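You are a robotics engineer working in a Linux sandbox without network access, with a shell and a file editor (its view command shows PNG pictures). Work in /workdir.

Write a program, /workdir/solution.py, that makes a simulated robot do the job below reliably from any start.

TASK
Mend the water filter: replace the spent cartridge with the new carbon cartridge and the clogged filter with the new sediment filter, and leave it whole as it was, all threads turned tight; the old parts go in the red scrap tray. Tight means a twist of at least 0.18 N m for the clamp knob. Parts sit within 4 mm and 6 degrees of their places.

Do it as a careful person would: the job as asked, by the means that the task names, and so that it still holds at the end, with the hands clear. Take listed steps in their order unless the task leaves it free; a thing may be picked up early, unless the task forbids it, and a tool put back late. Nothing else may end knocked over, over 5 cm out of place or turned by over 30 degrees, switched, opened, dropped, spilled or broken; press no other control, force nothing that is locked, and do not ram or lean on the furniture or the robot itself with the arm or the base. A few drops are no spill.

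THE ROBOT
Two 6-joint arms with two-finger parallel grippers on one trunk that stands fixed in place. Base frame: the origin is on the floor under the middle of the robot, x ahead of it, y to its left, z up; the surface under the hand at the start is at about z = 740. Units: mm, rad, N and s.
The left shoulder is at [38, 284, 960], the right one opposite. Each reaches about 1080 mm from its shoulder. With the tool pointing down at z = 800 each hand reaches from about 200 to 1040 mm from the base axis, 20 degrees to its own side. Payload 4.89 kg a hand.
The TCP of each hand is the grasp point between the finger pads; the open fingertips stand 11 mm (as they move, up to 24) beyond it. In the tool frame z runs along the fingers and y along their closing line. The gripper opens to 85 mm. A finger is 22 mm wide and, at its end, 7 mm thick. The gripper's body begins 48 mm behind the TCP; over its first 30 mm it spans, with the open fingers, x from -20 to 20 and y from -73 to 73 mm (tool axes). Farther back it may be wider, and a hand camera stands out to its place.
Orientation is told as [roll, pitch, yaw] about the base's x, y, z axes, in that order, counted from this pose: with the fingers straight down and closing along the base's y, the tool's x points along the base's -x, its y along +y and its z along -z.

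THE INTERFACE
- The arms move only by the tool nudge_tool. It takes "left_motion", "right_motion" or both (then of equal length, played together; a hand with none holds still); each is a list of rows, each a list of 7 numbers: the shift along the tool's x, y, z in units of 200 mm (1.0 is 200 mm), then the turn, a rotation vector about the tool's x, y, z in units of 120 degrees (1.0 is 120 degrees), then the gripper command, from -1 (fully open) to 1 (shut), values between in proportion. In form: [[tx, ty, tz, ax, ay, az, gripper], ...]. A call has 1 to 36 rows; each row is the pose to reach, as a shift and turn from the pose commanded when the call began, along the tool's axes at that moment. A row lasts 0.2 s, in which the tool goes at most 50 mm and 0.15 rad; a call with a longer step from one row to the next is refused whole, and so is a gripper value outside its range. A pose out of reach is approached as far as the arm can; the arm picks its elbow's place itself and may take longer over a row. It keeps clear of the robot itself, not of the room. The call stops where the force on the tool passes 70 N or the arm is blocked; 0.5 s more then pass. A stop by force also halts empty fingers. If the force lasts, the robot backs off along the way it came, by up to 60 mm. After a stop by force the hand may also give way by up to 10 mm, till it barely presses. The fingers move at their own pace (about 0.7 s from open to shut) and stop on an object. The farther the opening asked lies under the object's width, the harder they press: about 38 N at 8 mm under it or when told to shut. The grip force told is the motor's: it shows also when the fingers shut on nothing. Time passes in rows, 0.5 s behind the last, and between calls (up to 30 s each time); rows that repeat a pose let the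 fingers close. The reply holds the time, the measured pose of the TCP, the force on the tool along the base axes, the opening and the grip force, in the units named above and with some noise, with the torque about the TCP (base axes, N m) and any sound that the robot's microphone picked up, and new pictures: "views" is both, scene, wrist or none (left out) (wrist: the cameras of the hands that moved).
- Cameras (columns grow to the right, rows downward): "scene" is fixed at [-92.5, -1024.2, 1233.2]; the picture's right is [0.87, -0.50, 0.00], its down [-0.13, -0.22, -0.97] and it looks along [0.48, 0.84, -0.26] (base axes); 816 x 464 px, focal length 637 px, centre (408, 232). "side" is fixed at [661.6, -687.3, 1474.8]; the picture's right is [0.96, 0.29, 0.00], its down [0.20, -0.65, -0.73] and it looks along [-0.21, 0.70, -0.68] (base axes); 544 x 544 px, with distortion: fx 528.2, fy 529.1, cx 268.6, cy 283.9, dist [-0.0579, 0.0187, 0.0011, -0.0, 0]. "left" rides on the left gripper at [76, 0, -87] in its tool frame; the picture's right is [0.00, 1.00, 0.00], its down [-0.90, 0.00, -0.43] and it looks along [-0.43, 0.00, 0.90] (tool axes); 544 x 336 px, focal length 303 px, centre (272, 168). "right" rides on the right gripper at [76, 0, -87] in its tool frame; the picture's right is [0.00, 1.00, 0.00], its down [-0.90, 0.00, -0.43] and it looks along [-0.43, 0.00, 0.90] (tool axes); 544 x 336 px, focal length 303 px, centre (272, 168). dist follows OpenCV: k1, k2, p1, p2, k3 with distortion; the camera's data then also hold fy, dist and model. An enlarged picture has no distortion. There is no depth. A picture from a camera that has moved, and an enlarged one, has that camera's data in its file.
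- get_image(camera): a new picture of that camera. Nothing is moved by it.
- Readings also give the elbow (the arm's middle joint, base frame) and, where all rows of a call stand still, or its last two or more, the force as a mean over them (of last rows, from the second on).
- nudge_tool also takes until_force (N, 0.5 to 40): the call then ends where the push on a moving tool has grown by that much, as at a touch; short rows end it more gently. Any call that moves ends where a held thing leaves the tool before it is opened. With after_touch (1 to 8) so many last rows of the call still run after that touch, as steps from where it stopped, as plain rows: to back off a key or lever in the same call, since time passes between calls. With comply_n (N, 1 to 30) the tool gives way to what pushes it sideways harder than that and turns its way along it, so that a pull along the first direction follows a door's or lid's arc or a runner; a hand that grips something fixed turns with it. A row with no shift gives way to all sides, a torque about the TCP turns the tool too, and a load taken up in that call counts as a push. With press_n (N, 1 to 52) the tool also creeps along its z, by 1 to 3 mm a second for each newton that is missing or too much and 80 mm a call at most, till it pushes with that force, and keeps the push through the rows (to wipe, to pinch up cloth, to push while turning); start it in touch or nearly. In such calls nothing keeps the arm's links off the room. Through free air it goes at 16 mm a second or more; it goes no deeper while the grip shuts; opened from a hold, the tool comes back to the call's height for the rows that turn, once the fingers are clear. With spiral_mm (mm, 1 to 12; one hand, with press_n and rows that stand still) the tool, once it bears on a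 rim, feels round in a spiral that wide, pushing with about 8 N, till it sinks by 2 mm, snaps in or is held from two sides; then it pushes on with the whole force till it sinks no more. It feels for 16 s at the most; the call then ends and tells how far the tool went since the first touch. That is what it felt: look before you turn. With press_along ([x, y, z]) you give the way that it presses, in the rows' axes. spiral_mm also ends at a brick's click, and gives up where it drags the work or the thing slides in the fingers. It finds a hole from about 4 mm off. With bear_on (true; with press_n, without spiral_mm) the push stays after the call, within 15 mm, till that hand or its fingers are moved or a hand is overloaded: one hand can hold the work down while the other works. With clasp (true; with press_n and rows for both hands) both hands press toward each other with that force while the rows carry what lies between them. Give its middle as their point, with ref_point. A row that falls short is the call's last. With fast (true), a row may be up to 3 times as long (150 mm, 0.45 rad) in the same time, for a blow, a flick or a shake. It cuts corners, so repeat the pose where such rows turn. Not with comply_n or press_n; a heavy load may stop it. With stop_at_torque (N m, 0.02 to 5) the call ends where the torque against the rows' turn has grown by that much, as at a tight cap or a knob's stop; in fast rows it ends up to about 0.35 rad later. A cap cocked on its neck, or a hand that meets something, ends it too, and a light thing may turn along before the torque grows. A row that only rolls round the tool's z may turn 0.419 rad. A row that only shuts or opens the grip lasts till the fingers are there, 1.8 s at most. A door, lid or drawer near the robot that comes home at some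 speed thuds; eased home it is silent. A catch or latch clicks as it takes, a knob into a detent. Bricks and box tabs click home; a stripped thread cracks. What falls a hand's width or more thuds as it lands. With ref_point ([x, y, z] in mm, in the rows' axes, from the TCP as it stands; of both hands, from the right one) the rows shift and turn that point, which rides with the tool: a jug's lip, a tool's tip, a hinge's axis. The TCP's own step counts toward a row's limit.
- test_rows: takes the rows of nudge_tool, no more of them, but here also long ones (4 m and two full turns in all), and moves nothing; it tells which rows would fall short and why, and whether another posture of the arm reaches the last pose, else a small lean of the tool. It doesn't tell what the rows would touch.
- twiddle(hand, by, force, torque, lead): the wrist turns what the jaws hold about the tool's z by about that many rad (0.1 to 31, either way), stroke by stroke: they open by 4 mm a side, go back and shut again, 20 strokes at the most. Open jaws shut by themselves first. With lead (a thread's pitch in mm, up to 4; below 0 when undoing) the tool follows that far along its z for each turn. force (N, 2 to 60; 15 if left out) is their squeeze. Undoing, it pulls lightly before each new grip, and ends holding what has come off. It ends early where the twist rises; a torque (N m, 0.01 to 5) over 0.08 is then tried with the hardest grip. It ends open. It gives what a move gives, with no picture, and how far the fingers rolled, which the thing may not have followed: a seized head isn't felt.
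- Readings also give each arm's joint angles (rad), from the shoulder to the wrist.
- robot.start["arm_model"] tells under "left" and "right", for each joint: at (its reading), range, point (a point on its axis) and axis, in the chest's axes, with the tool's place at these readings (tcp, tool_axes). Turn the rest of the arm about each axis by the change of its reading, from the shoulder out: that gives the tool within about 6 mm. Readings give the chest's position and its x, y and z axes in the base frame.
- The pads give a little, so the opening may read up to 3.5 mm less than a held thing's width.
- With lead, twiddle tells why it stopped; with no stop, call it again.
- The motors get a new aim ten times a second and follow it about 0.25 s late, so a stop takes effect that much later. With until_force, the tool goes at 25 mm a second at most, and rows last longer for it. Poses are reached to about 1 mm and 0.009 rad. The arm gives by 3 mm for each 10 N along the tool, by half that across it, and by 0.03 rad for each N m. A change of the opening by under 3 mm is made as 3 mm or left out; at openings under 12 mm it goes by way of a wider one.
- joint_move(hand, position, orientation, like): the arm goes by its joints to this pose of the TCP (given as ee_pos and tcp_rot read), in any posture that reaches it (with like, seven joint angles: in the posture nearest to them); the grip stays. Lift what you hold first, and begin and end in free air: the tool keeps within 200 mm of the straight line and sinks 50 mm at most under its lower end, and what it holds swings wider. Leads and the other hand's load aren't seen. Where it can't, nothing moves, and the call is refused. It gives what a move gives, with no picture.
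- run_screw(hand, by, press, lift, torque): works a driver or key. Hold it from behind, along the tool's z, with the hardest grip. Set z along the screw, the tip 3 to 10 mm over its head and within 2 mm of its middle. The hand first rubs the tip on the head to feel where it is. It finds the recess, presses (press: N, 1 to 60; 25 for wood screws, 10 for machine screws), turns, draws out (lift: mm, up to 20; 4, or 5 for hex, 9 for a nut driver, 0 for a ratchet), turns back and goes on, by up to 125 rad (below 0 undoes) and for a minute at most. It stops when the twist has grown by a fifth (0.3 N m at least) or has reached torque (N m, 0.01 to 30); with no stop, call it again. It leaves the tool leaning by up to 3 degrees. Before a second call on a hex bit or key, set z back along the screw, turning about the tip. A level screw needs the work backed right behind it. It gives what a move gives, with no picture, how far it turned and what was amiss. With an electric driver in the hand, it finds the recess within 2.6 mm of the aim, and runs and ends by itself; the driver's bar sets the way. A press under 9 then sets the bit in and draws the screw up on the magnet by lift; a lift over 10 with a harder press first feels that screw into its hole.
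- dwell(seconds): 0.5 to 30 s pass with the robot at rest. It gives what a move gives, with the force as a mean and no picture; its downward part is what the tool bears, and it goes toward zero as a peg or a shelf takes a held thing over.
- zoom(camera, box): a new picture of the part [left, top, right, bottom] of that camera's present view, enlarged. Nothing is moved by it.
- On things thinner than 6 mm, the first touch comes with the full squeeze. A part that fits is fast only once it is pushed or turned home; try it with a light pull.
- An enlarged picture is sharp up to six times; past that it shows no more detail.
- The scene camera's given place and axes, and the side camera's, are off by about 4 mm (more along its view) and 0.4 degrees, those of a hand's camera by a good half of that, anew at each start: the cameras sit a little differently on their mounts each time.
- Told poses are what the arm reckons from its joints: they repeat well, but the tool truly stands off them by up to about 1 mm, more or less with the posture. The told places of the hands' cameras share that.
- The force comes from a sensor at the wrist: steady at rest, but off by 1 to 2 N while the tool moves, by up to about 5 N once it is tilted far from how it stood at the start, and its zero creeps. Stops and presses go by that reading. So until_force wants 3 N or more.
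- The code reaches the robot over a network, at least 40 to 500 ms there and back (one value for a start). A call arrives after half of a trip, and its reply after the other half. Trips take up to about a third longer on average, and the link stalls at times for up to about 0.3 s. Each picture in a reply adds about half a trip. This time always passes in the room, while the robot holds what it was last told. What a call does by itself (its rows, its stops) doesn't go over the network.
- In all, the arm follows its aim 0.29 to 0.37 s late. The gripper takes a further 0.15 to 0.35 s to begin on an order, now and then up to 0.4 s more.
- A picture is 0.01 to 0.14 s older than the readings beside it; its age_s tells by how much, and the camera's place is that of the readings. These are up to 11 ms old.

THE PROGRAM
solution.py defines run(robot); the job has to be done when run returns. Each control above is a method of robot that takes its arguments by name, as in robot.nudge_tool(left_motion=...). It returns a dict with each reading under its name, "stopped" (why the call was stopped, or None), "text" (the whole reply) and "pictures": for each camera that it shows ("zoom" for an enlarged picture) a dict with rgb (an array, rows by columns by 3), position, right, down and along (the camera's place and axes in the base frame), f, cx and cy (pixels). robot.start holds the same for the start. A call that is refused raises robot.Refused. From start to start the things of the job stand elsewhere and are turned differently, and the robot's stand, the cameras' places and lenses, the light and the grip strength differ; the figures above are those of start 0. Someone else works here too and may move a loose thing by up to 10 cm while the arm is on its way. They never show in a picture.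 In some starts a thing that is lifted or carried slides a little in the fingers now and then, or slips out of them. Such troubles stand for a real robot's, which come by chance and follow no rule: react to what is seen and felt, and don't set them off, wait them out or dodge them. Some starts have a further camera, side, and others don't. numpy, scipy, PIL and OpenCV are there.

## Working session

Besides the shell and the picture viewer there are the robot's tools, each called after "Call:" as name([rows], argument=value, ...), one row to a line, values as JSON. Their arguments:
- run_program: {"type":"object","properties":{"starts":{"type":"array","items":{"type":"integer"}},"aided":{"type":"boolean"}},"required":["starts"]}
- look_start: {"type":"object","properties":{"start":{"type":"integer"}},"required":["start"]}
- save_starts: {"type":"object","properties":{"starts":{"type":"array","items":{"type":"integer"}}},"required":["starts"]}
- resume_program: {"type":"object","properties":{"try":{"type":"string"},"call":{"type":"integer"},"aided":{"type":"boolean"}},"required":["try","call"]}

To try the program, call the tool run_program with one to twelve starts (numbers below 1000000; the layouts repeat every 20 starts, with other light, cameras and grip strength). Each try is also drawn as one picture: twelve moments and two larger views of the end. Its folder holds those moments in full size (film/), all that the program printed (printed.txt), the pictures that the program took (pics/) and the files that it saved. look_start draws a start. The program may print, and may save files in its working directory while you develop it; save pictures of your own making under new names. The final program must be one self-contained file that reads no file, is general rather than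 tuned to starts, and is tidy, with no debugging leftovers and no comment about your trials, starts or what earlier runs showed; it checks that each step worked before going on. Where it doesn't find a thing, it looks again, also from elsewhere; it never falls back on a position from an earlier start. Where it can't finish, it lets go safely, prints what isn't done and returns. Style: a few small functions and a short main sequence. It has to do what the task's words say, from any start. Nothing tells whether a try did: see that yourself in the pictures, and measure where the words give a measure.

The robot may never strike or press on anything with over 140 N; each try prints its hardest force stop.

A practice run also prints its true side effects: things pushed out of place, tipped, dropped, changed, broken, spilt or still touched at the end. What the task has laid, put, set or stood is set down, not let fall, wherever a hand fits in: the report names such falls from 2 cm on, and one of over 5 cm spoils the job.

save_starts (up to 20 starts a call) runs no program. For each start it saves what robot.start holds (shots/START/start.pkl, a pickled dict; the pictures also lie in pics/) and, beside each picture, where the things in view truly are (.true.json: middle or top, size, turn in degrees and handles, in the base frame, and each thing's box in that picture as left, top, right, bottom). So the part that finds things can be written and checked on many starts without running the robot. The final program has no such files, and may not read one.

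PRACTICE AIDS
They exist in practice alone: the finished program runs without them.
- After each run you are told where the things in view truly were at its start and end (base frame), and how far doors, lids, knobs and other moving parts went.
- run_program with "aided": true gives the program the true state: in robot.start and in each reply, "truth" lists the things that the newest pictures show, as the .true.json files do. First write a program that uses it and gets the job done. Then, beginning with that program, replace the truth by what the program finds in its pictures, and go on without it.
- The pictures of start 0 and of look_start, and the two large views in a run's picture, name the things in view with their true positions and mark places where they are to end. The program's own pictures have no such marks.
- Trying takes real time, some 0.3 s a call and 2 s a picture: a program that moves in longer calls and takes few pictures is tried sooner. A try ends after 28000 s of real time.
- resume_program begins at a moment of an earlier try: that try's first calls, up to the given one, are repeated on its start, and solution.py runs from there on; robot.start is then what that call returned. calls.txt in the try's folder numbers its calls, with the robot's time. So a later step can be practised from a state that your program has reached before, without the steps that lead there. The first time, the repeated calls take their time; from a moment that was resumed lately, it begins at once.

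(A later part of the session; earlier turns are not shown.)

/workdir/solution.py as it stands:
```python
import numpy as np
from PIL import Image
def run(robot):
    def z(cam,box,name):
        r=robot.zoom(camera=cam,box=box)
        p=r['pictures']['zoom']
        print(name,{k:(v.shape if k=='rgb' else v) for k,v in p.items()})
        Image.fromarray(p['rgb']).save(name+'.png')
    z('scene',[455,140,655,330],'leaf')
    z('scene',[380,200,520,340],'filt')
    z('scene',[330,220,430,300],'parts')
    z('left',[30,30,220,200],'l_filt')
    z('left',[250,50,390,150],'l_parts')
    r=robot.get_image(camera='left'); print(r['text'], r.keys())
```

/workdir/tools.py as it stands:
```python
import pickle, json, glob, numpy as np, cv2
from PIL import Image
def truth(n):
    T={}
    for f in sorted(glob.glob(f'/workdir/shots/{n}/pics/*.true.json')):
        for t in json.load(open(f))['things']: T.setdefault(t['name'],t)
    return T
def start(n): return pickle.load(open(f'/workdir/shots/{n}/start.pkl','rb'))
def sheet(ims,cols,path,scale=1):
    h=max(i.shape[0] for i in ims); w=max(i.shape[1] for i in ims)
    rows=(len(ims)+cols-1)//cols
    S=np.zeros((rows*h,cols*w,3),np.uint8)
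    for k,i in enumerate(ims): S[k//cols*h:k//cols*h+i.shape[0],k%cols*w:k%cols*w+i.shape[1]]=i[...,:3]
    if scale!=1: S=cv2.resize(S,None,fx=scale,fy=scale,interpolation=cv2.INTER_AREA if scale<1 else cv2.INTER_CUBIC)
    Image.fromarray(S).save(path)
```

```bash
cd /workdir; ls -R runs | head -60; cat runs/002_start0/calls.txt; python3 -c "
from tools import *
d='runs/002_start0/'
import glob
sheet([np.array(Image.open(glob.glob(d+'**/'+n+'.png',recursive=True)[0])) for n in ['leaf','filt','parts','l_filt','l_parts']],2,'v.png')
"
```

```text
runs:
002_start0

runs/002_start0:
calls.txt
film
film.png
filt.png
l_filt.png
l_parts.png
leaf.png
parts.png
pics
printed.txt
solution.py

runs/002_start0/film:
00_0s.png
01_0s.png
02_0s.png
03_0s.png
04_0s.png
05_0s.png
06_2s.png
07_2s.png
08_2s.png
09_2s.png
10_2s.png
11_2s.png

runs/002_start0/pics:
000_left.json
000_left.png
000_right.json
000_right.png
000_scene.json
000_scene.png
000_side.json
000_side.png
001_zoom.json
001_zoom.png
002_zoom.json
002_zoom.png
003_zoom.json
003_zoom.png
004_zoom.json
004_zoom.png
005_zoom.json
005_zoom.png
006_left.json
006_left.png
1 0.1 s zoom
2 0.5 s zoom
3 0.9 s zoom
4 1.4 s zoom
5 1.7 s zoom
6 2.0 s get_image
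```

View /workdir/v.png

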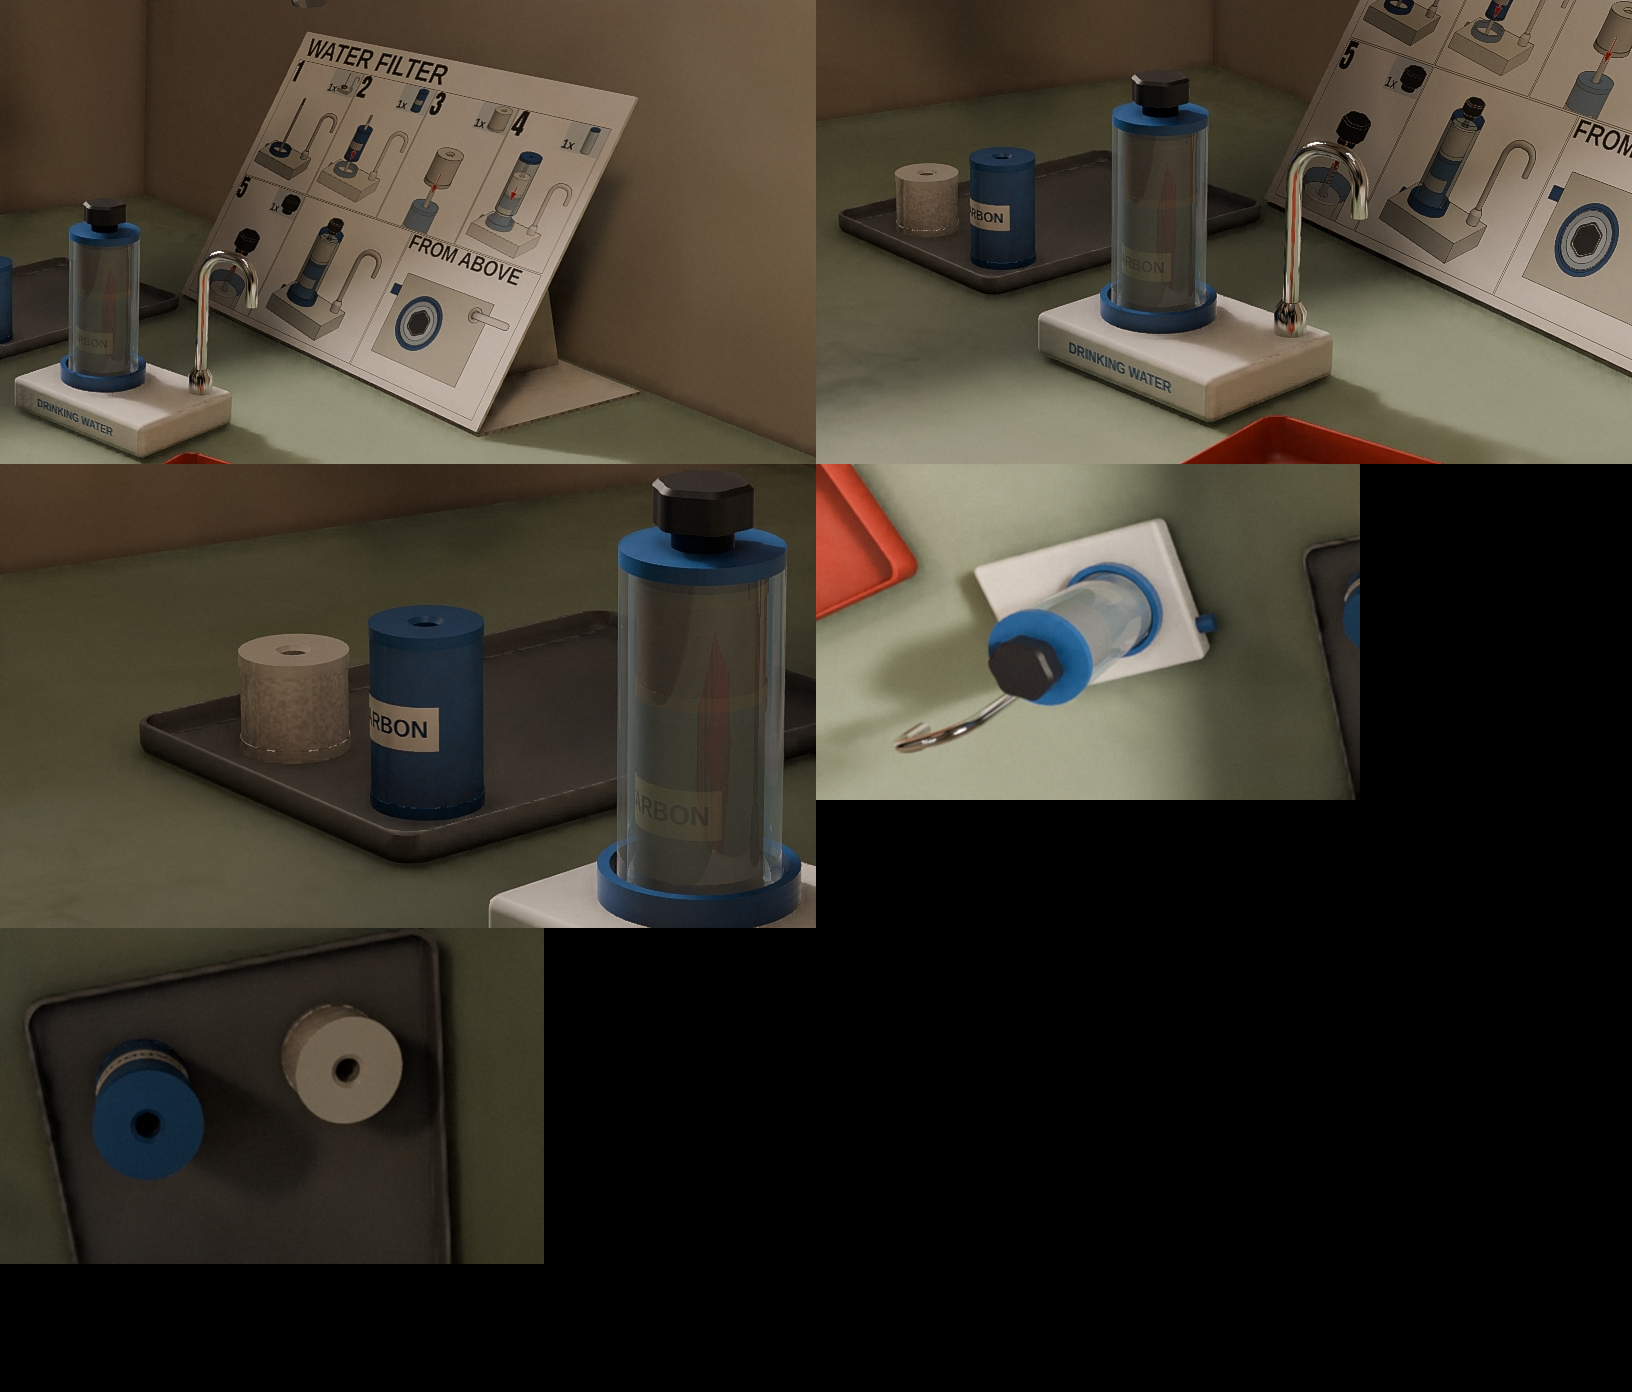

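```bash
mkdir -p /workdir/dev; cd /workdir; cat > dev/lib0.py <<'E'
import numpy as np, cv2
from PIL import Image
from scipy.spatial.transform import Rotation as Rot
R0=np.diag([-1.,1,-1])
def orient(yaw=0,tilt=0):
    return Rot.from_euler('xyz',[0,-np.radians(tilt),np.radians(yaw)]).as_matrix()@R0
def gcmd(w): return float(np.clip(1-2*w/85,-1,1))
class Arm:
    def __init__(s,robot,name):
        s.robot=robot;s.name=name;s.g=gcmd(85);s.take(robot.start)
    def take(s,r):
        s.r=r;n=s.name
        s.p=np.array(r[n+'_ee_pos'],float)
        s.R=Rot.from_euler('xyz',r[n+'_tcp_rot']).as_matrix()@R0
        s.w=r[n+'_width'];s.f=np.array(r[n+'_force']);s.m=np.array(r[n+'_moment'])
        return r
    def rows(s,rows,**k):
        return s.take(s.robot.nudge_tool(**{s.name+'_motion':[[float(x) for x in r] for r in rows]},views='none',**k))
    def move(s,p,R=None,step=40,w=None,**k):
        R=s.R if R is None else R
        if w is not None: s.g=gcmd(w)
        while True:
            d=s.R.T@(np.array(p,float)-s.p); v=Rot.from_matrix(s.R.T@R).as_rotvec()
            n=max(1,int(np.ceil(max(np.linalg.norm(d)/step,np.linalg.norm(v)/0.14))))
            m=min(n,36)
            r=s.rows([[*(d*i/n/200),*(v*i/n/np.radians(120)),s.g] for i in range(1,m+1)],**k)
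            if r['stopped'] or m==n: return r
    def grip(s,w):
        s.g=gcmd(w); return s.rows([[0,0,0,0,0,0,s.g]])
    def st(s,tag=''):
        r=s.r
        print(tag,'t',r['clock'],'p',s.p,'rot',r[s.name+'_tcp_rot'],'w',s.w,'gf',r[s.name+'_grip_force'],'F',s.f,'M',s.m,'stop',r['stopped'],{k:v for k,v in r.items() if not k.startswith(('left','right','chest')) and k not in('text','truth','pictures','clock','stopped')})
def T(r,name):
    for t in r['truth']:
        if t['name']==name: return t
def tr(robot,cam='side',names=None):
    r=robot.get_image(camera=cam)
    for t in r['truth']:
        if 'centre' in t and (names is None or t['name'] in names): print('   ',t['name'],t['centre'],'yaw',t['yaw'],'tilt',t['tilt'],t['foot_top_z'],t['size'])
    return r
def proj(p,X):
    d=np.asarray(X,float)-p['position']; z=d@p['along']
    return np.stack([p['cx']+p['f']*(d@p['right'])/z,p['cy']+p['f']*(d@p['down'])/z],-1)
def zoomat(robot,cam,X,rad,name,pic=None):
    if pic is None: pic=robot.get_image(camera=cam)['pictures'][cam]
    u,v=proj(pic,X); h=rad*pic['f']/((np.array(X)-pic['position'])@pic['along'])
    H,W=pic['rgb'].shape[:2]
    r=robot.zoom(camera=cam,box=[max(0,int(u-h)),max(0,int(v-h)),min(W,int(u+h)),min(H,int(v+h))])
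    Image.fromarray(r['pictures']['zoom']['rgb']).save(name+'.png')
    return r
E
cat > dev/e1.py <<'E'
def run(robot):
    L=Arm(robot,'left');Rr=Arm(robot,'right')
    k=T(robot.start,'clamp knob'); c=np.array(k['centre']); yaw=k['yaw']+60
    L.move([c[0],c[1],1000],orient(yaw),w=55); L.st('above')
    robot.get_image(camera='left')
    L.move([c[0],c[1],925],step=20); L.move([c[0],c[1],925]);L.st('at')
    zoomat(robot,'scene',c,60,'a0',robot.start['pictures']['scene'])
    L.grip(20);L.st('grip')
    for i in range(5):
        r=L.take(robot.twiddle(hand='left',by=-6.28,force=30,lead=-1.5)); print(r['text'] if i==0 else ''); L.st('tw')
        rr=zoomat(robot,'scene',c,60,'a%d'%(i+1),robot.start['pictures']['scene'])
        print([t for t in rr['truth'] if t['name'] in('clamp knob','water filter')])
        if L.w<33: break
E
cat dev/lib0.py dev/e1.py > solution.py
```

```text
(no output)
```

Call:
run_program(starts=[0], aided=true)

```text
start 0: the program ran to its end; ended at 213 s after 16 calls; force stops 0; side effects: none; picture: runs/003_start0/film.png
truly, at the start (base frame, mm): water filter middle [560.0, -8.0, 827.0], turned -76.0 degrees; carbon cartridge middle [549.0, 224.0, 781.0], turned -80.0 degrees; sediment filter middle [533.0, 313.0, 765.0], turned -80.0 degrees; clear housing middle [553.0, 24.0, 834.0], turned -76.0 degrees; clamp knob middle [553.0, 24.0, 909.0], turned -76.0 degrees; spent cartridge middle [553.0, 24.0, 807.0], turned -76.0 degrees; clogged filter middle [553.0, 24.0, 866.0], turned -76.0 degrees; filter scrap top [490.0, -242.0, 744.0], turned -68.0 degrees; red scrap tray middle [490.0, -242.0, 755.0], turned -68.0 degrees; grey tray middle [620.0, 283.0, 747.0], turned -80.0 degrees
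truly, at the end (base frame, mm): water filter middle [560.0, -8.0, 827.0], turned -76.0 degrees; carbon cartridge middle [549.0, 224.0, 781.0], turned -80.0 degrees; sediment filter middle [533.0, 313.0, 765.0], turned -80.0 degrees; clear housing middle [553.0, 24.0, 834.0], turned -76.0 degrees; clamp knob middle [553.0, 24.0, 916.0], turned -78.0 degrees; spent cartridge middle [553.0, 24.0, 807.0], turned -76.0 degrees; clogged filter middle [553.0, 24.0, 866.0], turned -76.0 degrees; filter scrap top [490.0, -242.0, 744.0], turned -68.0 degrees; grey tray middle [620.0, 283.0, 747.0], turned -80.0 degrees; red scrap tray middle [490.0, -242.0, 755.0], turned -68.0 degrees; leaflet middle [880.0, 35.0, 873.0], turned -90.0 degrees
ght_grip_force: 0.0
right_joint angles: [0.126, -0.047, 0.0, 1.656, 1.609, 1.573, 0.124]
right_elbow: [39.0, -416.1, 1385.0]
chest position: [-0.1, -0.0, 960.1]
chest axes: [[1.0, 0.0, 0.0], [0.0, 1.0, 0.0], [0.0, 0.0, 1.0]]
fingers rolled: -6.283
strokes: 4
tw t 46.5 p [552.5  23.4 926.5] rot [-0.007, 0.0, -0.283] w 46.0 gf 0.1 F [ 0.3  0.  -0.2] M [-0.01  0.04  0.  ] stop None {'fingers rolled': -6.283, 'strokes': 4}
[{'name': 'water filter', 'centre': [560.0, -8.0, 827.0], 'size': [199.0, 110.0, 174.0], 'yaw': -76.0, 'tilt': 0, 'foot_top_z': [740.0, 914.0]}, {'name': 'clamp knob', 'centre': [553.0, 24.0, 911.0], 'size': [36.0, 31.0, 23.0], 'yaw': -77.0, 'tilt': 0, 'foot_top_z': [899.0, 922.0]}]

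tw t 87.4 p [552.6  23.7 928.2] rot [-0.017, 0.0, -0.284] w 46.0 gf 0.1 F [ 0.   0.1 -0.5] M [-0.01 -0.01 -0.01] stop None {'fingers rolled': -6.283, 'strokes': 4}
[{'name': 'water filter', 'centre': [560.0, -8.0, 827.0], 'size': [199.0, 110.0, 174.0], 'yaw': -76.0, 'tilt': 0, 'foot_top_z': [740.0, 914.0]}, {'name': 'clamp knob', 'centre': [553.0, 24.0, 912.0], 'size': [36.0, 31.0, 23.0], 'yaw': -77.0, 'tilt': 0, 'foot_top_z': [900.0, 923.0]}]

tw t 128.9 p [552.7  23.4 929.6] rot [-0.014, -0.011, -0.295] w 46.8 gf 0.0 F [ 0.5 -0.1 -0.1] M [0.03 0.09 0.  ] stop None {'fingers rolled': -6.283, 'strokes': 4}
[{'name': 'water filter', 'centre': [560.0, -8.0, 827.0], 'size': [199.0, 110.0, 174.0], 'yaw': -76.0, 'tilt': 0, 'foot_top_z': [740.0, 914.0]}, {'name': 'clamp knob', 'centre': [553.0, 24.0, 913.0], 'size': [36.0, 31.0, 23.0], 'yaw': -77.0, 'tilt': 0, 'foot_top_z': [902.0, 925.0]}]

tw t 171.3 p [552.4  23.5 931.4] rot [-0.007, -0.014, -0.302] w 46.0 gf 0.1 F [0.4 0.1 0. ] M [ 0.    0.06 -0.02] stop None {'fingers rolled': -6.283, 'strokes': 4}
[{'name': 'water filter', 'centre': [560.0, -8.0, 827.0], 'size': [199.0, 110.0, 174.0], 'yaw': -76.0, 'tilt': 0, 'foot_top_z': [740.0, 914.0]}, {'name': 'clamp knob', 'centre': [553.0, 24.0, 914.0], 'size': [36.0, 31.0, 23.0], 'yaw': -77.0, 'tilt': 0, 'foot_top_z': [903.0, 926.0]}]

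tw t 213.1 p [552.9  23.4 933.1] rot [0.0, -0.012, -0.312] w 46.8 gf 0.1 F [0.5 0.1 0.2] M [0.   0.08 0.02] stop None {'fingers rolled': -6.283, 'strokes': 4}
[{'name': 'water filter', 'centre': [560.0, -8.0, 827.0], 'size': [199.0, 110.0, 174.0], 'yaw': -76.0, 'tilt': 0, 'foot_top_z': [740.0, 914.0]}, {'name': 'clamp knob', 'centre': [553.0, 24.0, 916.0], 'size': [36.0, 31.0, 23.0], 'yaw': -78.0, 'tilt': 0, 'foot_top_z': [904.0, 927.0]}]
```

```bash
cd /workdir; cat runs/003_start0/calls.txt; head -c 1500 runs/003_start0/printed.txt; cat > vw.py <<'E'
import sys
from tools import *
a=sys.argv[1:]
cols=int(a[0]); sc=float(a[1])
sheet([np.array(Image.open(f).convert('RGB')) for f in a[2:]],cols,'/workdir/v.png',sc)
E
python3 vw.py 2 0.8 runs/003_start0/a0.png runs/003_start0/a5.png runs/003_start0/pics/001_left.png; ls runs/003_start0/pics
```

```text
1 2.0 s nudge_tool
2 2.1 s get_image
3 3.8 s nudge_tool
4 4.8 s nudge_tool
5 5.0 s zoom
6 6.8 s nudge_tool
7 46.5 s twiddle
8 46.7 s zoom
9 87.4 s twiddle
10 87.5 s zoom
11 128.9 s twiddle
12 129.0 s zoom
13 171.3 s twiddle
14 171.4 s zoom
15 213.1 s twiddle
16 213.2 s zoom
above t 2.0 p [552.7  24.  999.3] rot [0.003, 0.0, -0.281] w 55.4 gf 0.1 F [ 0.4 -0.2  0. ] M [0.01 0.07 0.  ] stop None {}
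at t 4.8 p [553.3  23.8 924.8] rot [0.0, -0.004, -0.281] w 55.4 gf 0.1 F [0.7 0.2 0.4] M [-0.02  0.09  0.01] stop None {}
grip t 6.8 p [552.9  23.2 924.8] rot [-0.002, -0.004, -0.281] w 30.8 gf 35.8 F [-0.5 -3.1  0.2] M [0.   0.05 0.02] stop None {}
clock: 46.5
left_ee_pos: [552.5, 23.4, 926.5]
left_tcp_rot: [-0.007, 0.0, -0.283]
left_force: [0.3, 0.0, -0.2]
left_mean force: [0.32, -0.02, -0.33]
left_moment: [-0.01, 0.04, 0.0]
left_width: 46.0
left_grip_force: 0.1
left_joint angles: [0.463, 0.412, 0.0, 1.639, 2.051, 1.564, 0.18]
left_elbow: [208.9, 338.0, 1349.9]
right_ee_pos: [511.2, -228.4, 1127.6]
right_tcp_rot: [-0.002, -0.002, 0.002]
right_force: [-0.2, 0.0, 0.3]
right_mean force: [-0.1, 0.1, 0.32]
right_moment: [0.0, -0.04, 0.0]
right_width: 85.0
right_grip_force: 0.0
right_joint angles: [0.126, -0.047, 0.0, 1.656, 1.609, 1.573, 0.124]
right_elbow: [39.0, -416.1, 1385.0]
chest position: [-0.1, -0.0, 960.1]
chest axes: [[1.0, 0.0, 0.0], [0.0, 1.0, 0.0], [0.0, 0.0, 1.0]]
fingers rolled: -6.283
strokes: 4
tw t 46.5 p [552.5  23.4 926.5] rot [-0.007, 0.0, -0.283] w 46.0 gf 0.1 F [ 0.3  0.  -0.2] M [-0.01  0.04  0.  ] stop None {'fingers rolled': -6.283, 'strokes': 4}
[{'name': 'water filter', 'centre': [560.0, -8.0, 827.0], 'size': [199.0, 110.0, 174.0], 'yaw': -76.0, 'tilt': 0, 'foot_top_z': [740.0, 914.0]}, {'name': 'clamp knob', 'centre': [553.0, 24000_left.json
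000_left.png
000_right.json
000_right.png
000_scene.json
000_scene.png
000_side.json
000_side.png
002_left.json
002_left.png
005_zoom.json
005_zoom.png
010_zoom.json
010_zoom.png
013_zoom.json
013_zoom.png
016_zoom.json
016_zoom.png
019_zoom.json
019_zoom.png
022_zoom.json
022_zoom.pngTraceback (most recent call last):
  File "/workdir/vw.py", line 5, in <module>
    sheet([np.array(Image.open(f).convert('RGB')) for f in a[2:]],cols,'/workdir/v.png',sc)
                    ~~~~~~~~~~^^^
    fp = builtins.open(filename, "rb")
FileNotFoundError: [Errno 2] No such file or directory: 'runs/003_start0/pics/001_left.png'
```

```bash
cd /workdir; python3 vw.py 2 0.7 runs/003_start0/a0.png runs/003_start0/a5.png runs/003_start0/pics/002_left.png
cat > dev/e2.py <<'E'
def run(robot):
    L=Arm(robot,'left')
    c=[553,24,915]
    for i in range(4):
        r=L.take(robot.twiddle(hand='left',by=-6.28,force=30,lead=-1.25)); L.st('tw')
        rr=tr(robot,'scene',['clamp knob'])
        if L.w<36: print(r['text']);break
    zoomat(robot,'scene',c,60,'a1',rr['pictures']['scene'])
    L.move(L.p+[0,0,40]); L.st('up')
    zoomat(robot,'scene',c,60,'a2',rr['pictures']['scene'])
    robot.get_image(camera='left')
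E
cat dev/lib0.py dev/e2.py > solution.py
```

```text
(no output)
```

View /workdir/v.png

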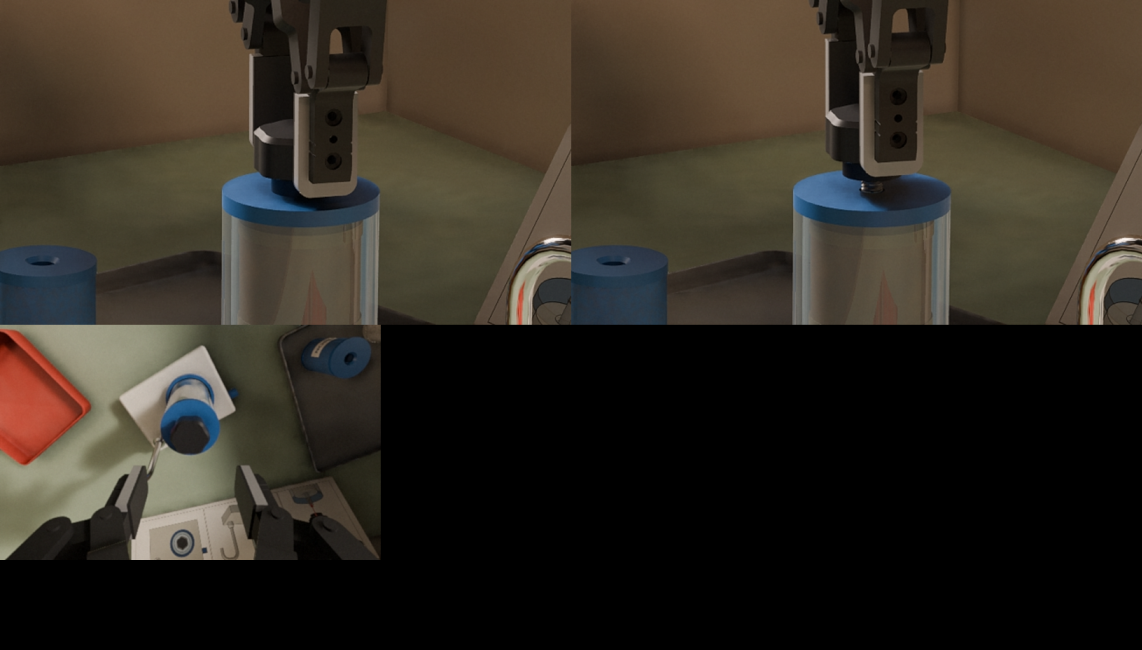

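Call:
resume_program(try="runs/003_start0", call=15, aided=true)

```text
start 0: the program ran to its end; ended at 267 s after 8 calls; force stops 0; side effects: none; picture: runs/004_start0/film.png
truly, at the start (base frame, mm): water filter middle [560.0, -8.0, 827.0], turned -76.0 degrees; carbon cartridge middle [549.0, 224.0, 781.0], turned -80.0 degrees; sediment filter middle [533.0, 313.0, 765.0], turned -80.0 degrees; clear housing middle [553.0, 24.0, 834.0], turned -76.0 degrees; clamp knob middle [553.0, 24.0, 909.0], turned -76.0 degrees; spent cartridge middle [553.0, 24.0, 807.0], turned -76.0 degrees; clogged filter middle [553.0, 24.0, 866.0], turned -76.0 degrees; filter scrap top [490.0, -242.0, 744.0], turned -68.0 degrees; red scrap tray middle [490.0, -242.0, 755.0], turned -68.0 degrees; grey tray middle [620.0, 283.0, 747.0], turned -80.0 degrees
truly, at the end (base frame, mm): water filter middle [560.0, -8.0, 827.0], turned -76.0 degrees; carbon cartridge middle [549.0, 224.0, 781.0], turned -80.0 degrees; sediment filter middle [533.0, 313.0, 765.0], turned -80.0 degrees; clear housing middle [553.0, 24.0, 834.0], turned -76.0 degrees; clamp knob middle [553.0, 24.0, 917.0], turned 61.0 degrees; spent cartridge middle [553.0, 24.0, 807.0], turned -76.0 degrees; clogged filter middle [553.0, 24.0, 866.0], turned -76.0 degrees; filter scrap top [490.0, -242.0, 744.0], turned -68.0 degrees; leaflet middle [880.0, 35.0, 873.0], turned -90.0 degrees; grey tray middle [620.0, 283.0, 747.0], turned -80.0 degrees; red scrap tray middle [490.0, -242.0, 755.0], turned -68.0 degrees
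tw t 254.5 p [552.4  23.2 935.1] rot [0.005, -0.013, -0.31] w 47.2 gf 0.0 F [ 0.4 -0.1 -0.1] M [0.04 0.06 0.  ] stop None {'fingers rolled': -6.283, 'strokes': 4}
    clamp knob [553.0, 24.0, 917.0] yaw -78.0 tilt 0 [905.0, 928.0] [36.0, 31.0, 23.0]
tw t 264.1 p [552.3  23.6 940.2] rot [-0.012, 0.004, 2.131] w 30.8 gf 37.7 F [ 0.6 -0.1 -0.5] M [0.03 0.09 0.  ] stop it has come off its thread and is still held {'fingers rolled': -2.443, 'strokes': 2}
    clamp knob [553.0, 24.0, 922.0] yaw 62.0 tilt 1 [910.0, 934.0] [36.0, 31.0, 23.0]
clock: 264.1
left_ee_pos: [552.3, 23.6, 940.2]
left_tcp_rot: [-0.012, 0.004, 2.131]
left_force: [0.6, -0.1, -0.5]
left_moment: [0.03, 0.09, 0.0]
left_width: 30.8
left_grip_force: 37.7
left_joint angles: [0.468, 0.394, 0.0, 1.628, 2.032, 1.58, 2.599]
left_elbow: [203.0, 340.0, 1352.0]
right_ee_pos: [511.2, -228.4, 1127.6]
right_tcp_rot: [-0.002, -0.002, 0.002]
right_force: [-0.1, 0.3, 0.1]
right_moment: [-0.04, -0.02, 0.0]
right_width: 85.0
right_grip_force: 0.1
right_joint angles: [0.126, -0.047, 0.0, 1.656, 1.609, 1.573, 0.124]
right_elbow: [39.0, -416.1, 1385.0]
chest position: [-0.1, -0.0, 960.1]
chest axes: [[1.0, 0.0, 0.0], [0.0, 1.0, 0.0], [0.0, 0.0, 1.0]]
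fingers rolled: -2.443
strokes: 2
stopped: it has come off its thread and is still held
up t 266.4 p [552.2  23.8 980. ] rot [-0.012, 0.002, 2.131] w 85.0 gf 0.0 F [0.8 0.2 0.2] M [-0.01  0.13  0.  ] stop None {}
```

```bash
cd /workdir; cat runs/004_start0/calls.txt | tail -10; sed -i 's/s.g=gcmd(85);s.take(robot.start)/s.take(robot.start);s.g=gcmd(s.w-10 if s.r[name+"_grip_force"]>5 else s.w)/' dev/lib0.py
cat > dev/e3.py <<'E'
def run(robot):
    L=Arm(robot,'left')
    c=np.array([553,24,915.])
    sc=robot.get_image(camera='scene')['pictures']['scene']
    L.move(L.p+[0,0,30]); L.st('up')
    zoomat(robot,'scene',c+[0,0,20],45,'a1',sc)
    robot.get_image(camera='left')
    # knob to grey tray
    L.move([650,250,980],orient(0)); L.move([650,250,800]); 
    L.move([650,250,765],until_force=4); L.st('touch')
    L.grip(60); L.move([650,250,1000]); tr(robot,'left',['clamp knob'])
    # housing
    L.move([553,24,1000],orient(0),w=85); zoomat(robot,'left',[553,24,900],40,'a2')
    L.move([553,24,890],step=25);L.move([553,24,890]); L.st('at housing'); L.grip(45); L.st('grip')
    zoomat(robot,'scene',c+[0,0,-20],100,'a3',sc)
    L.move([553,24,1050],step=15); L.st('lifted')
    tr(robot,'left',['clear housing'])
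    zoomat(robot,'scene',c+[0,0,0],70,'a4',sc)
    L.move([690,350,1050]); L.move([690,350,880]);L.move([690,350,850],until_force=4); L.st('touch')
    L.grip(85); L.move([690,350,1050]); tr(robot,'left',['clear housing'])
    L.move([553,24,1000],orient(0),w=85); zoomat(robot,'left',[553,24,900],40,'a5')
    tr(robot,'side')
E
cat dev/lib0.py dev/e3.py > solution.py
```

```text
14 171.4 s zoom
15 213.1 s twiddle
16 254.5 s twiddle
17 254.6 s get_image
18 264.1 s twiddle
19 264.2 s get_image
20 264.4 s zoom
21 266.4 s nudge_tool
22 266.5 s zoom
23 266.9 s get_image
```

Call:
resume_program(try="runs/004_start0", call=18, aided=true)

```text
start 0: the program ran to its end; ended at 302 s after 30 calls; force stops 0; side effects: none; picture: runs/005_start0/film.png
truly, at the start (base frame, mm): water filter middle [560.0, -8.0, 827.0], turned -76.0 degrees; carbon cartridge middle [549.0, 224.0, 781.0], turned -80.0 degrees; sediment filter middle [533.0, 313.0, 765.0], turned -80.0 degrees; clear housing middle [553.0, 24.0, 834.0], turned -76.0 degrees; clamp knob middle [553.0, 24.0, 909.0], turned -76.0 degrees; spent cartridge middle [553.0, 24.0, 807.0], turned -76.0 degrees; clogged filter middle [553.0, 24.0, 866.0], turned -76.0 degrees; filter scrap top [490.0, -242.0, 744.0], turned -68.0 degrees; red scrap tray middle [490.0, -242.0, 755.0], turned -68.0 degrees; grey tray middle [620.0, 283.0, 747.0], turned -80.0 degrees
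truly, at the end (base frame, mm): water filter middle [560.0, -8.0, 827.0], turned -76.0 degrees; carbon cartridge middle [549.0, 224.0, 781.0], turned -80.0 degrees; sediment filter middle [533.0, 313.0, 765.0], turned -80.0 degrees; clear housing middle [689.0, 350.0, 808.0], turned -78.0 degrees; clamp knob middle [649.0, 250.0, 755.0], turned -60.0 degrees; spent cartridge middle [553.0, 24.0, 807.0], turned -76.0 degrees; clogged filter middle [553.0, 24.0, 866.0], turned -76.0 degrees; filter scrap top [490.0, -242.0, 744.0], turned -68.0 degrees; leaflet middle [880.0, 35.0, 873.0], turned -90.0 degrees; grey tray middle [620.0, 283.0, 747.0], turned -80.0 degrees; red scrap tray middle [490.0, -242.0, 755.0], turned -68.0 degrees
3 -0.01] stop None {}
touch t 274.0 p [649.7 250.1 773.7] rot [-0.002, -0.002, 0.002] w 30.8 gf 38.0 F [ 0.5 -0.2  1.3] M [0.04 0.08 0.  ] stop stopped in row 1 (left hand): the force on the tool changed by as much as was asked; the commanded pose now lies on the row's line, as far along as the tool got {'stopped in row 1 (left hand)': "the force on the tool changed by as much as was asked; the commanded pose now lies on the row's line, as far along as the tool got"}
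    clamp knob [649.0, 250.0, 755.0] yaw -60.0 tilt 0 [744.0, 767.0] [36.0, 31.0, 23.0]
at housing t 283.1 p [552.8  23.6 889.2] rot [0.005, 0.005, 0.002] w 84.6 gf 0.1 F [0.8 0.4 0. ] M [-0.04  0.1   0.02] stop None {}
grip t 284.7 p [552.8  23.6 889.3] rot [0.005, 0.005, 0.002] w 57.3 gf 37.9 F [0.3 0.1 0.2] M [-0.04  0.07  0.01] stop None {}
lifted t 288.1 p [ 553.5   24.8 1050.3] rot [0.005, 0.005, 0.002] w 57.3 gf 38.3 F [ 0.4 -0.1 -1. ] M [ 0.03  0.05 -0.01] stop None {}
    clear housing [553.0, 25.0, 995.0] yaw -77.0 tilt 0 [931.0, 1059.0] [58.0, 58.0, 128.0]
touch t 294.8 p [690.5 349.9 867.7] rot [0.005, 0.005, 0.002] w 56.9 gf 38.0 F [0.4 0.2 0.8] M [-0.02  0.08  0.  ] stop stopped in row 1 (left hand): the force on the tool changed by as much as was asked; the commanded pose now lies on the row's line, as far along as the tool got {'stopped in row 1 (left hand)': "the force on the tool changed by as much as was asked; the commanded pose now lies on the row's line, as far along as the tool got"}
    clear housing [689.0, 350.0, 808.0] yaw -78.0 tilt 0 [744.0, 872.0] [58.0, 58.0, 128.0]
    water filter [560.0, -8.0, 827.0] yaw -76.0 tilt 0 [740.0, 914.0] [199.0, 110.0, 174.0]
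    carbon cartridge [549.0, 224.0, 781.0] yaw -80.0 tilt 0 [744.0, 819.0] [46.0, 46.0, 75.0]
    sediment filter [533.0, 313.0, 765.0] yaw -80.0 tilt 0 [744.0, 786.0] [46.0, 46.0, 42.0]
    clear housing [689.0, 350.0, 808.0] yaw -78.0 tilt 0 [744.0, 872.0] [58.0, 58.0, 128.0]
    clamp knob [649.0, 250.0, 755.0] yaw -60.0 tilt 0 [744.0, 767.0] [36.0, 31.0, 23.0]
    spent cartridge [553.0, 24.0, 807.0] yaw -76.0 tilt 0 [770.0, 845.0] [46.0, 46.0, 75.0]
    clogged filter [553.0, 24.0, 866.0] yaw -76.0 tilt 0 [845.0, 887.0] [46.0, 46.0, 42.0]
    leaflet [880.0, 35.0, 873.0] yaw -90.0 tilt 0 [740.0, 1005.0] [420.0, 193.0, 265.0]
    grey tray [620.0, 283.0, 747.0] yaw -80.0 tilt 0 [740.0, 754.0] [190.0, 260.0, 14.0]
    red scrap tray [490.0, -242.0, 755.0] yaw -68.0 tilt 0 [740.0, 770.0] [170.0, 150.0, 30.0]
```

```bash
cd /workdir; d=runs/005_start0; ls $d/pics | grep left.png; python3 vw.py 2 0.85 $d/a1.png $d/a3.png $d/a4.png $d/a2.png $d/a5.png $(ls $d/pics/*left.png | sed -n 5p); tail -3 $d/calls.txt
```

```text
031_left.png
037_left.png
040_left.png
047_left.png
055_left.png
057_left.png
46 301.1 s get_image
47 301.3 s zoom
48 301.6 s get_image
```

View /workdir/v.png

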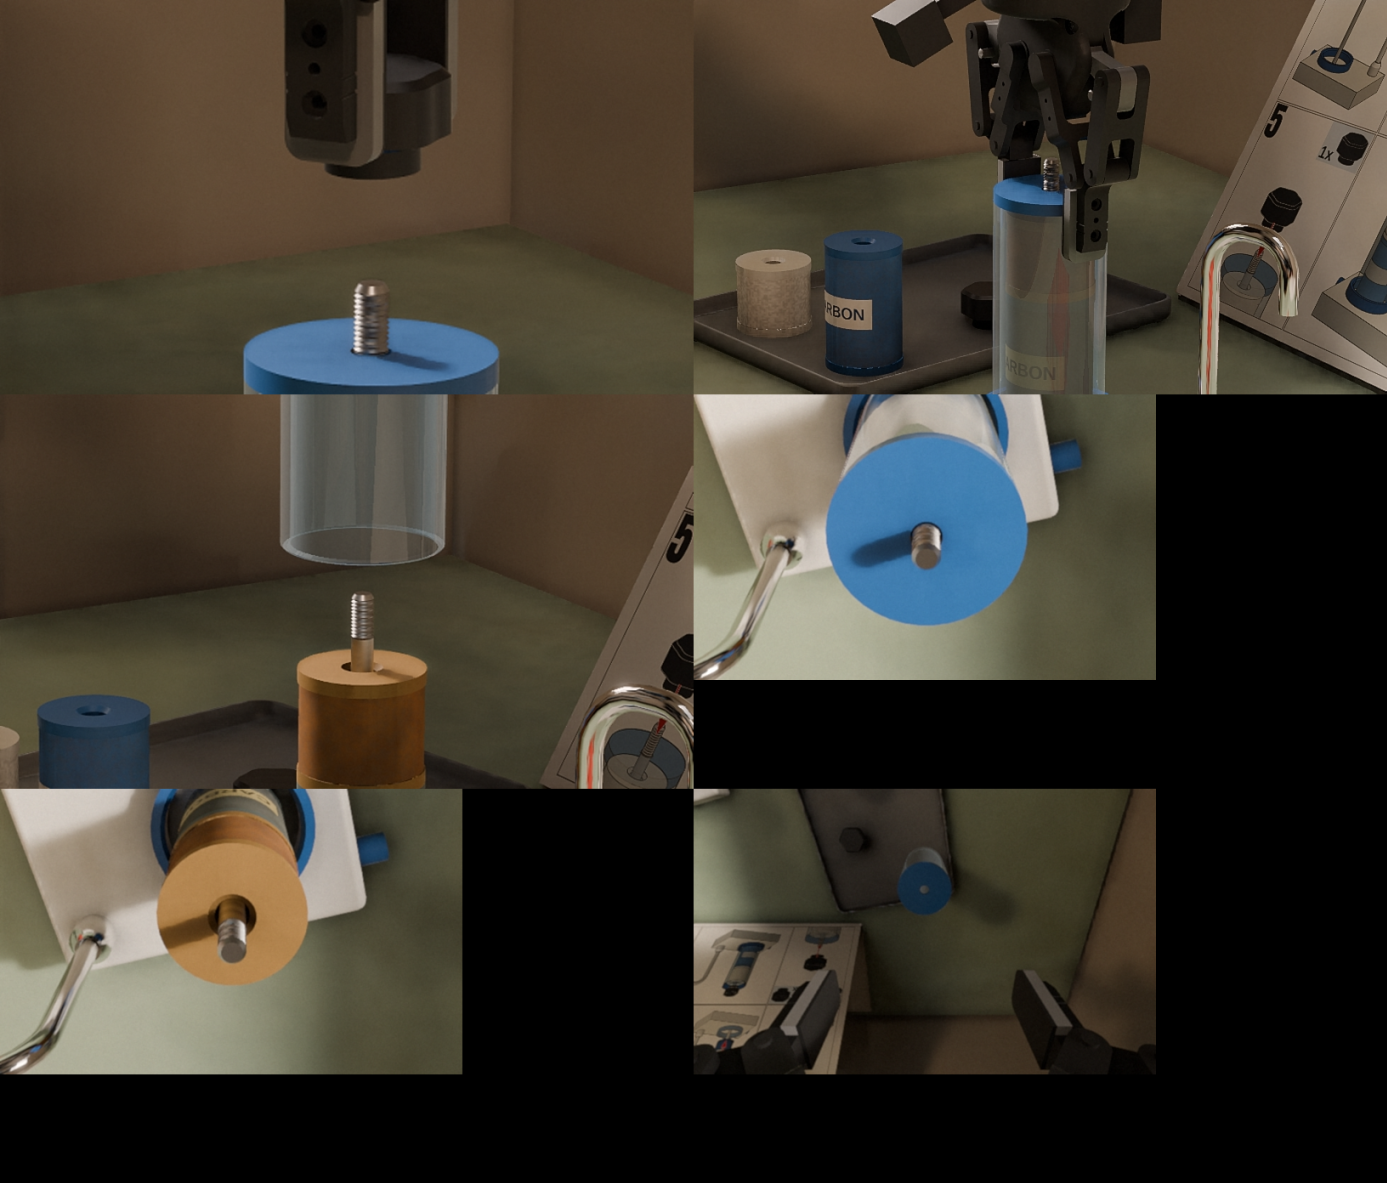

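```bash
cd /workdir; sed -i "s/'stop',r\['stopped'\],{k:v for k,v in r.items() if not k.startswith(('left','right','chest'))/'stop',str(r['stopped'])[:90],{k:v for k,v in r.items() if not k.startswith(('left','right','chest','stopped'))/" dev/lib0.py
cat > dev/e4.py <<'E'
def run(robot):
    L=Arm(robot,'left');Q=Arm(robot,'right')
    Q.move([420,-520,1150])
    c=np.array([553,24,915.])
    sc=robot.get_image(camera='scene')['pictures']['scene']
    L.move([553,24,880],w=70,step=25);L.move([553,24,880]);L.grip(30);L.st('grip')
    L.move([553,24,980],step=15); robot.get_image(camera='left')
    L.move([490,-205,980]); L.move([490,-205,800]); L.move([490,-205,760],until_force=4); L.st('touch'); L.grip(70); L.move([490,-205,1000])
    Rt=orient(-30,45); z=Rt[:,2]
    P=np.array([553,24,830.])
    L.move([480,60,1000],Rt);L.move(P-80*z); robot.get_image(camera='left')
    L.move(P,step=20);L.move(P);L.grip(30);L.st('grip')
    zoomat(robot,'scene',c+[-30,0,-60],110,'a1',sc)
    robot.get_image(camera='left')
    L.move(P+[0,0,160],step=12);L.st('up'); tr(robot,'left',['spent cartridge'])
    zoomat(robot,'scene',c+[0,0,-40],120,'a2',sc)
    L.move([500,-275,990],orient(-60,45)); L.move([500,-275,830]); L.move([500,-275,790],until_force=4); L.st('touch'); 
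    zoomat(robot,'scene',[490,-240,800],120,'a3',sc)
    L.grip(70); L.move([500,-275,1000])
    tr(robot,'side',['spent cartridge','clogged filter'])
    Rt=orient(0,45); z=Rt[:,2]
    P=np.array([549,224,804.])
    L.move([480,224,1000],Rt);L.move(P-80*z); robot.get_image(camera='left')
    L.move(P,step=20);L.move(P);L.grip(30);L.st('grip')
    L.move(P+[0,0,180],step=30);L.move([553,24,984],orient(-30,45));L.move([553,24,980]);L.st('above');tr(robot,'left',['carbon cartridge'])
    zoomat(robot,'scene',c,60,'a4',sc)
    L.move([553,24,950],until_force=4); L.st('in')
    L.move([553,24,820],until_force=6); L.st('down')
    tr(robot,'left',['carbon cartridge'])
E
cat dev/lib0.py dev/e4.py > solution.py
```

```text
(no output)
```

Call:
resume_program(try="runs/005_start0", call=45, aided=true)

```text
start 0: the program ran to its end; ended at 367 s after 44 calls; force stops 0; side effects: filter carbon is still touched; picture: runs/006_start0/film.png
truly, at the start (base frame, mm): water filter middle [560.0, -8.0, 827.0], turned -76.0 degrees; carbon cartridge middle [549.0, 224.0, 781.0], turned -80.0 degrees; sediment filter middle [533.0, 313.0, 765.0], turned -80.0 degrees; clear housing middle [553.0, 24.0, 834.0], turned -76.0 degrees; clamp knob middle [553.0, 24.0, 909.0], turned -76.0 degrees; spent cartridge middle [553.0, 24.0, 807.0], turned -76.0 degrees; clogged filter middle [553.0, 24.0, 866.0], turned -76.0 degrees; filter scrap top [490.0, -242.0, 744.0], turned -68.0 degrees; red scrap tray middle [490.0, -242.0, 755.0], turned -68.0 degrees; grey tray middle [620.0, 283.0, 747.0], turned -80.0 degrees
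truly, at the end (base frame, mm): water filter middle [560.0, -8.0, 827.0], turned -76.0 degrees; carbon cartridge middle [554.0, 24.0, 808.0], turned -109.0 degrees; sediment filter middle [533.0, 313.0, 765.0], turned -80.0 degrees; clear housing middle [690.0, 350.0, 808.0], turned -77.0 degrees; clamp knob middle [649.0, 250.0, 755.0], turned -60.0 degrees; spent cartridge middle [500.0, -275.0, 781.0], turned -105.0 degrees; clogged filter middle [491.0, -205.0, 765.0], turned -75.0 degrees; filter scrap top [490.0, -242.0, 744.0], turned -68.0 degrees; grey tray middle [620.0, 283.0, 747.0], turned -80.0 degrees; red scrap tray middle [490.0, -242.0, 755.0], turned -68.0 degrees; leaflet middle [880.0, 35.0, 873.0], turned -90.0 degrees
grip t 307.9 p [552.6  23.8 880.4] rot [-0.002, 0.002, -0.005] w 44.5 gf 38.0 F [0.6 0.  0.3] M [0.02 0.08 0.01] stop None {}
touch t 315.9 p [ 490.8 -204.8  783.7] rot [-0.001, 0.002, -0.005] w 44.5 gf 37.9 F [0.4 0.2 1.2] M [0.   0.06 0.01] stop stopped in row 2 (left hand): the force on the tool changed by as much as was asked; the c {}
grip t 327.6 p [553.2  24.7 830.3] rot [0.005, -0.787, -0.525] w 44.5 gf 37.5 F [-2.2 -2.1  0.2] M [ 0.06 -0.14  0.14] stop None {}
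up t 331.9 p [553.5  24.3 989.6] rot [0.007, -0.787, -0.527] w 44.5 gf 38.1 F [-1.4 -1.2 -1.7] M [ 0.12 -0.15  0.14] stop None {}
    spent cartridge [554.0, 25.0, 967.0] yaw -75.0 tilt 0 [929.0, 1004.0] [46.0, 46.0, 75.0]
touch t 338.9 p [ 500.6 -275.1  804.5] rot [-0.007, -0.787, -1.037] w 44.5 gf 38.2 F [-1.3 -1.3  0. ] M [ 0.07 -0.14  0.14] stop stopped in row 2 (left hand): the force on the tool changed by as much as was asked; the c {}
    spent cartridge [500.0, -275.0, 781.0] yaw -105.0 tilt 0 [744.0, 819.0] [46.0, 46.0, 75.0]
    clogged filter [491.0, -205.0, 765.0] yaw -75.0 tilt 0 [744.0, 786.0] [46.0, 46.0, 42.0]
grip t 352.4 p [548.7 223.8 803.6] rot [0.003, -0.782, -0.007] w 44.9 gf 38.4 F [-0.9 -1.   0.2] M [ 0.1  -0.04  0.05] stop None {}
above t 357.9 p [553.9  24.1 981. ] rot [-0.001, -0.786, -0.522] w 44.9 gf 37.8 F [-1.1 -1.2 -1.1] M [ 0.13 -0.07  0.14] stop None {}
    carbon cartridge [554.0, 24.0, 958.0] yaw -109.0 tilt 0 [921.0, 996.0] [46.0, 46.0, 75.0]
in t 360.6 p [552.8  24.3 950. ] rot [-0.001, -0.786, -0.522] w 44.9 gf 38.2 F [-1.4 -0.9 -1.2] M [ 0.11 -0.12  0.11] stop None {}
down t 366.5 p [553.   24.2 829.9] rot [0.0, -0.787, -0.524] w 44.9 gf 37.6 F [-1.3 -0.9  0.6] M [ 0.09 -0.21  0.13] stop stopped in row 4 (left hand): the force on the tool changed by as much as was asked; the c {}
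    carbon cartridge [554.0, 24.0, 808.0] yaw -109.0 tilt 0 [770.0, 845.0] [46.0, 46.0, 75.0]
```

```bash
cd /workdir; d=runs/006_start0; ls $d/pics | grep left.png; python3 vw.py 3 0.75 $d/a1.png $d/a2.png $d/a4.png  $(ls $d/pics/*left.png); tail -3 $d/calls.txt
```

```text
065_left.png
074_left.png
079_left.png
081_left.png
093_left.png
101_left.png
105_left.png
87 360.6 s nudge_tool
88 366.5 s nudge_tool
89 366.6 s get_image
```

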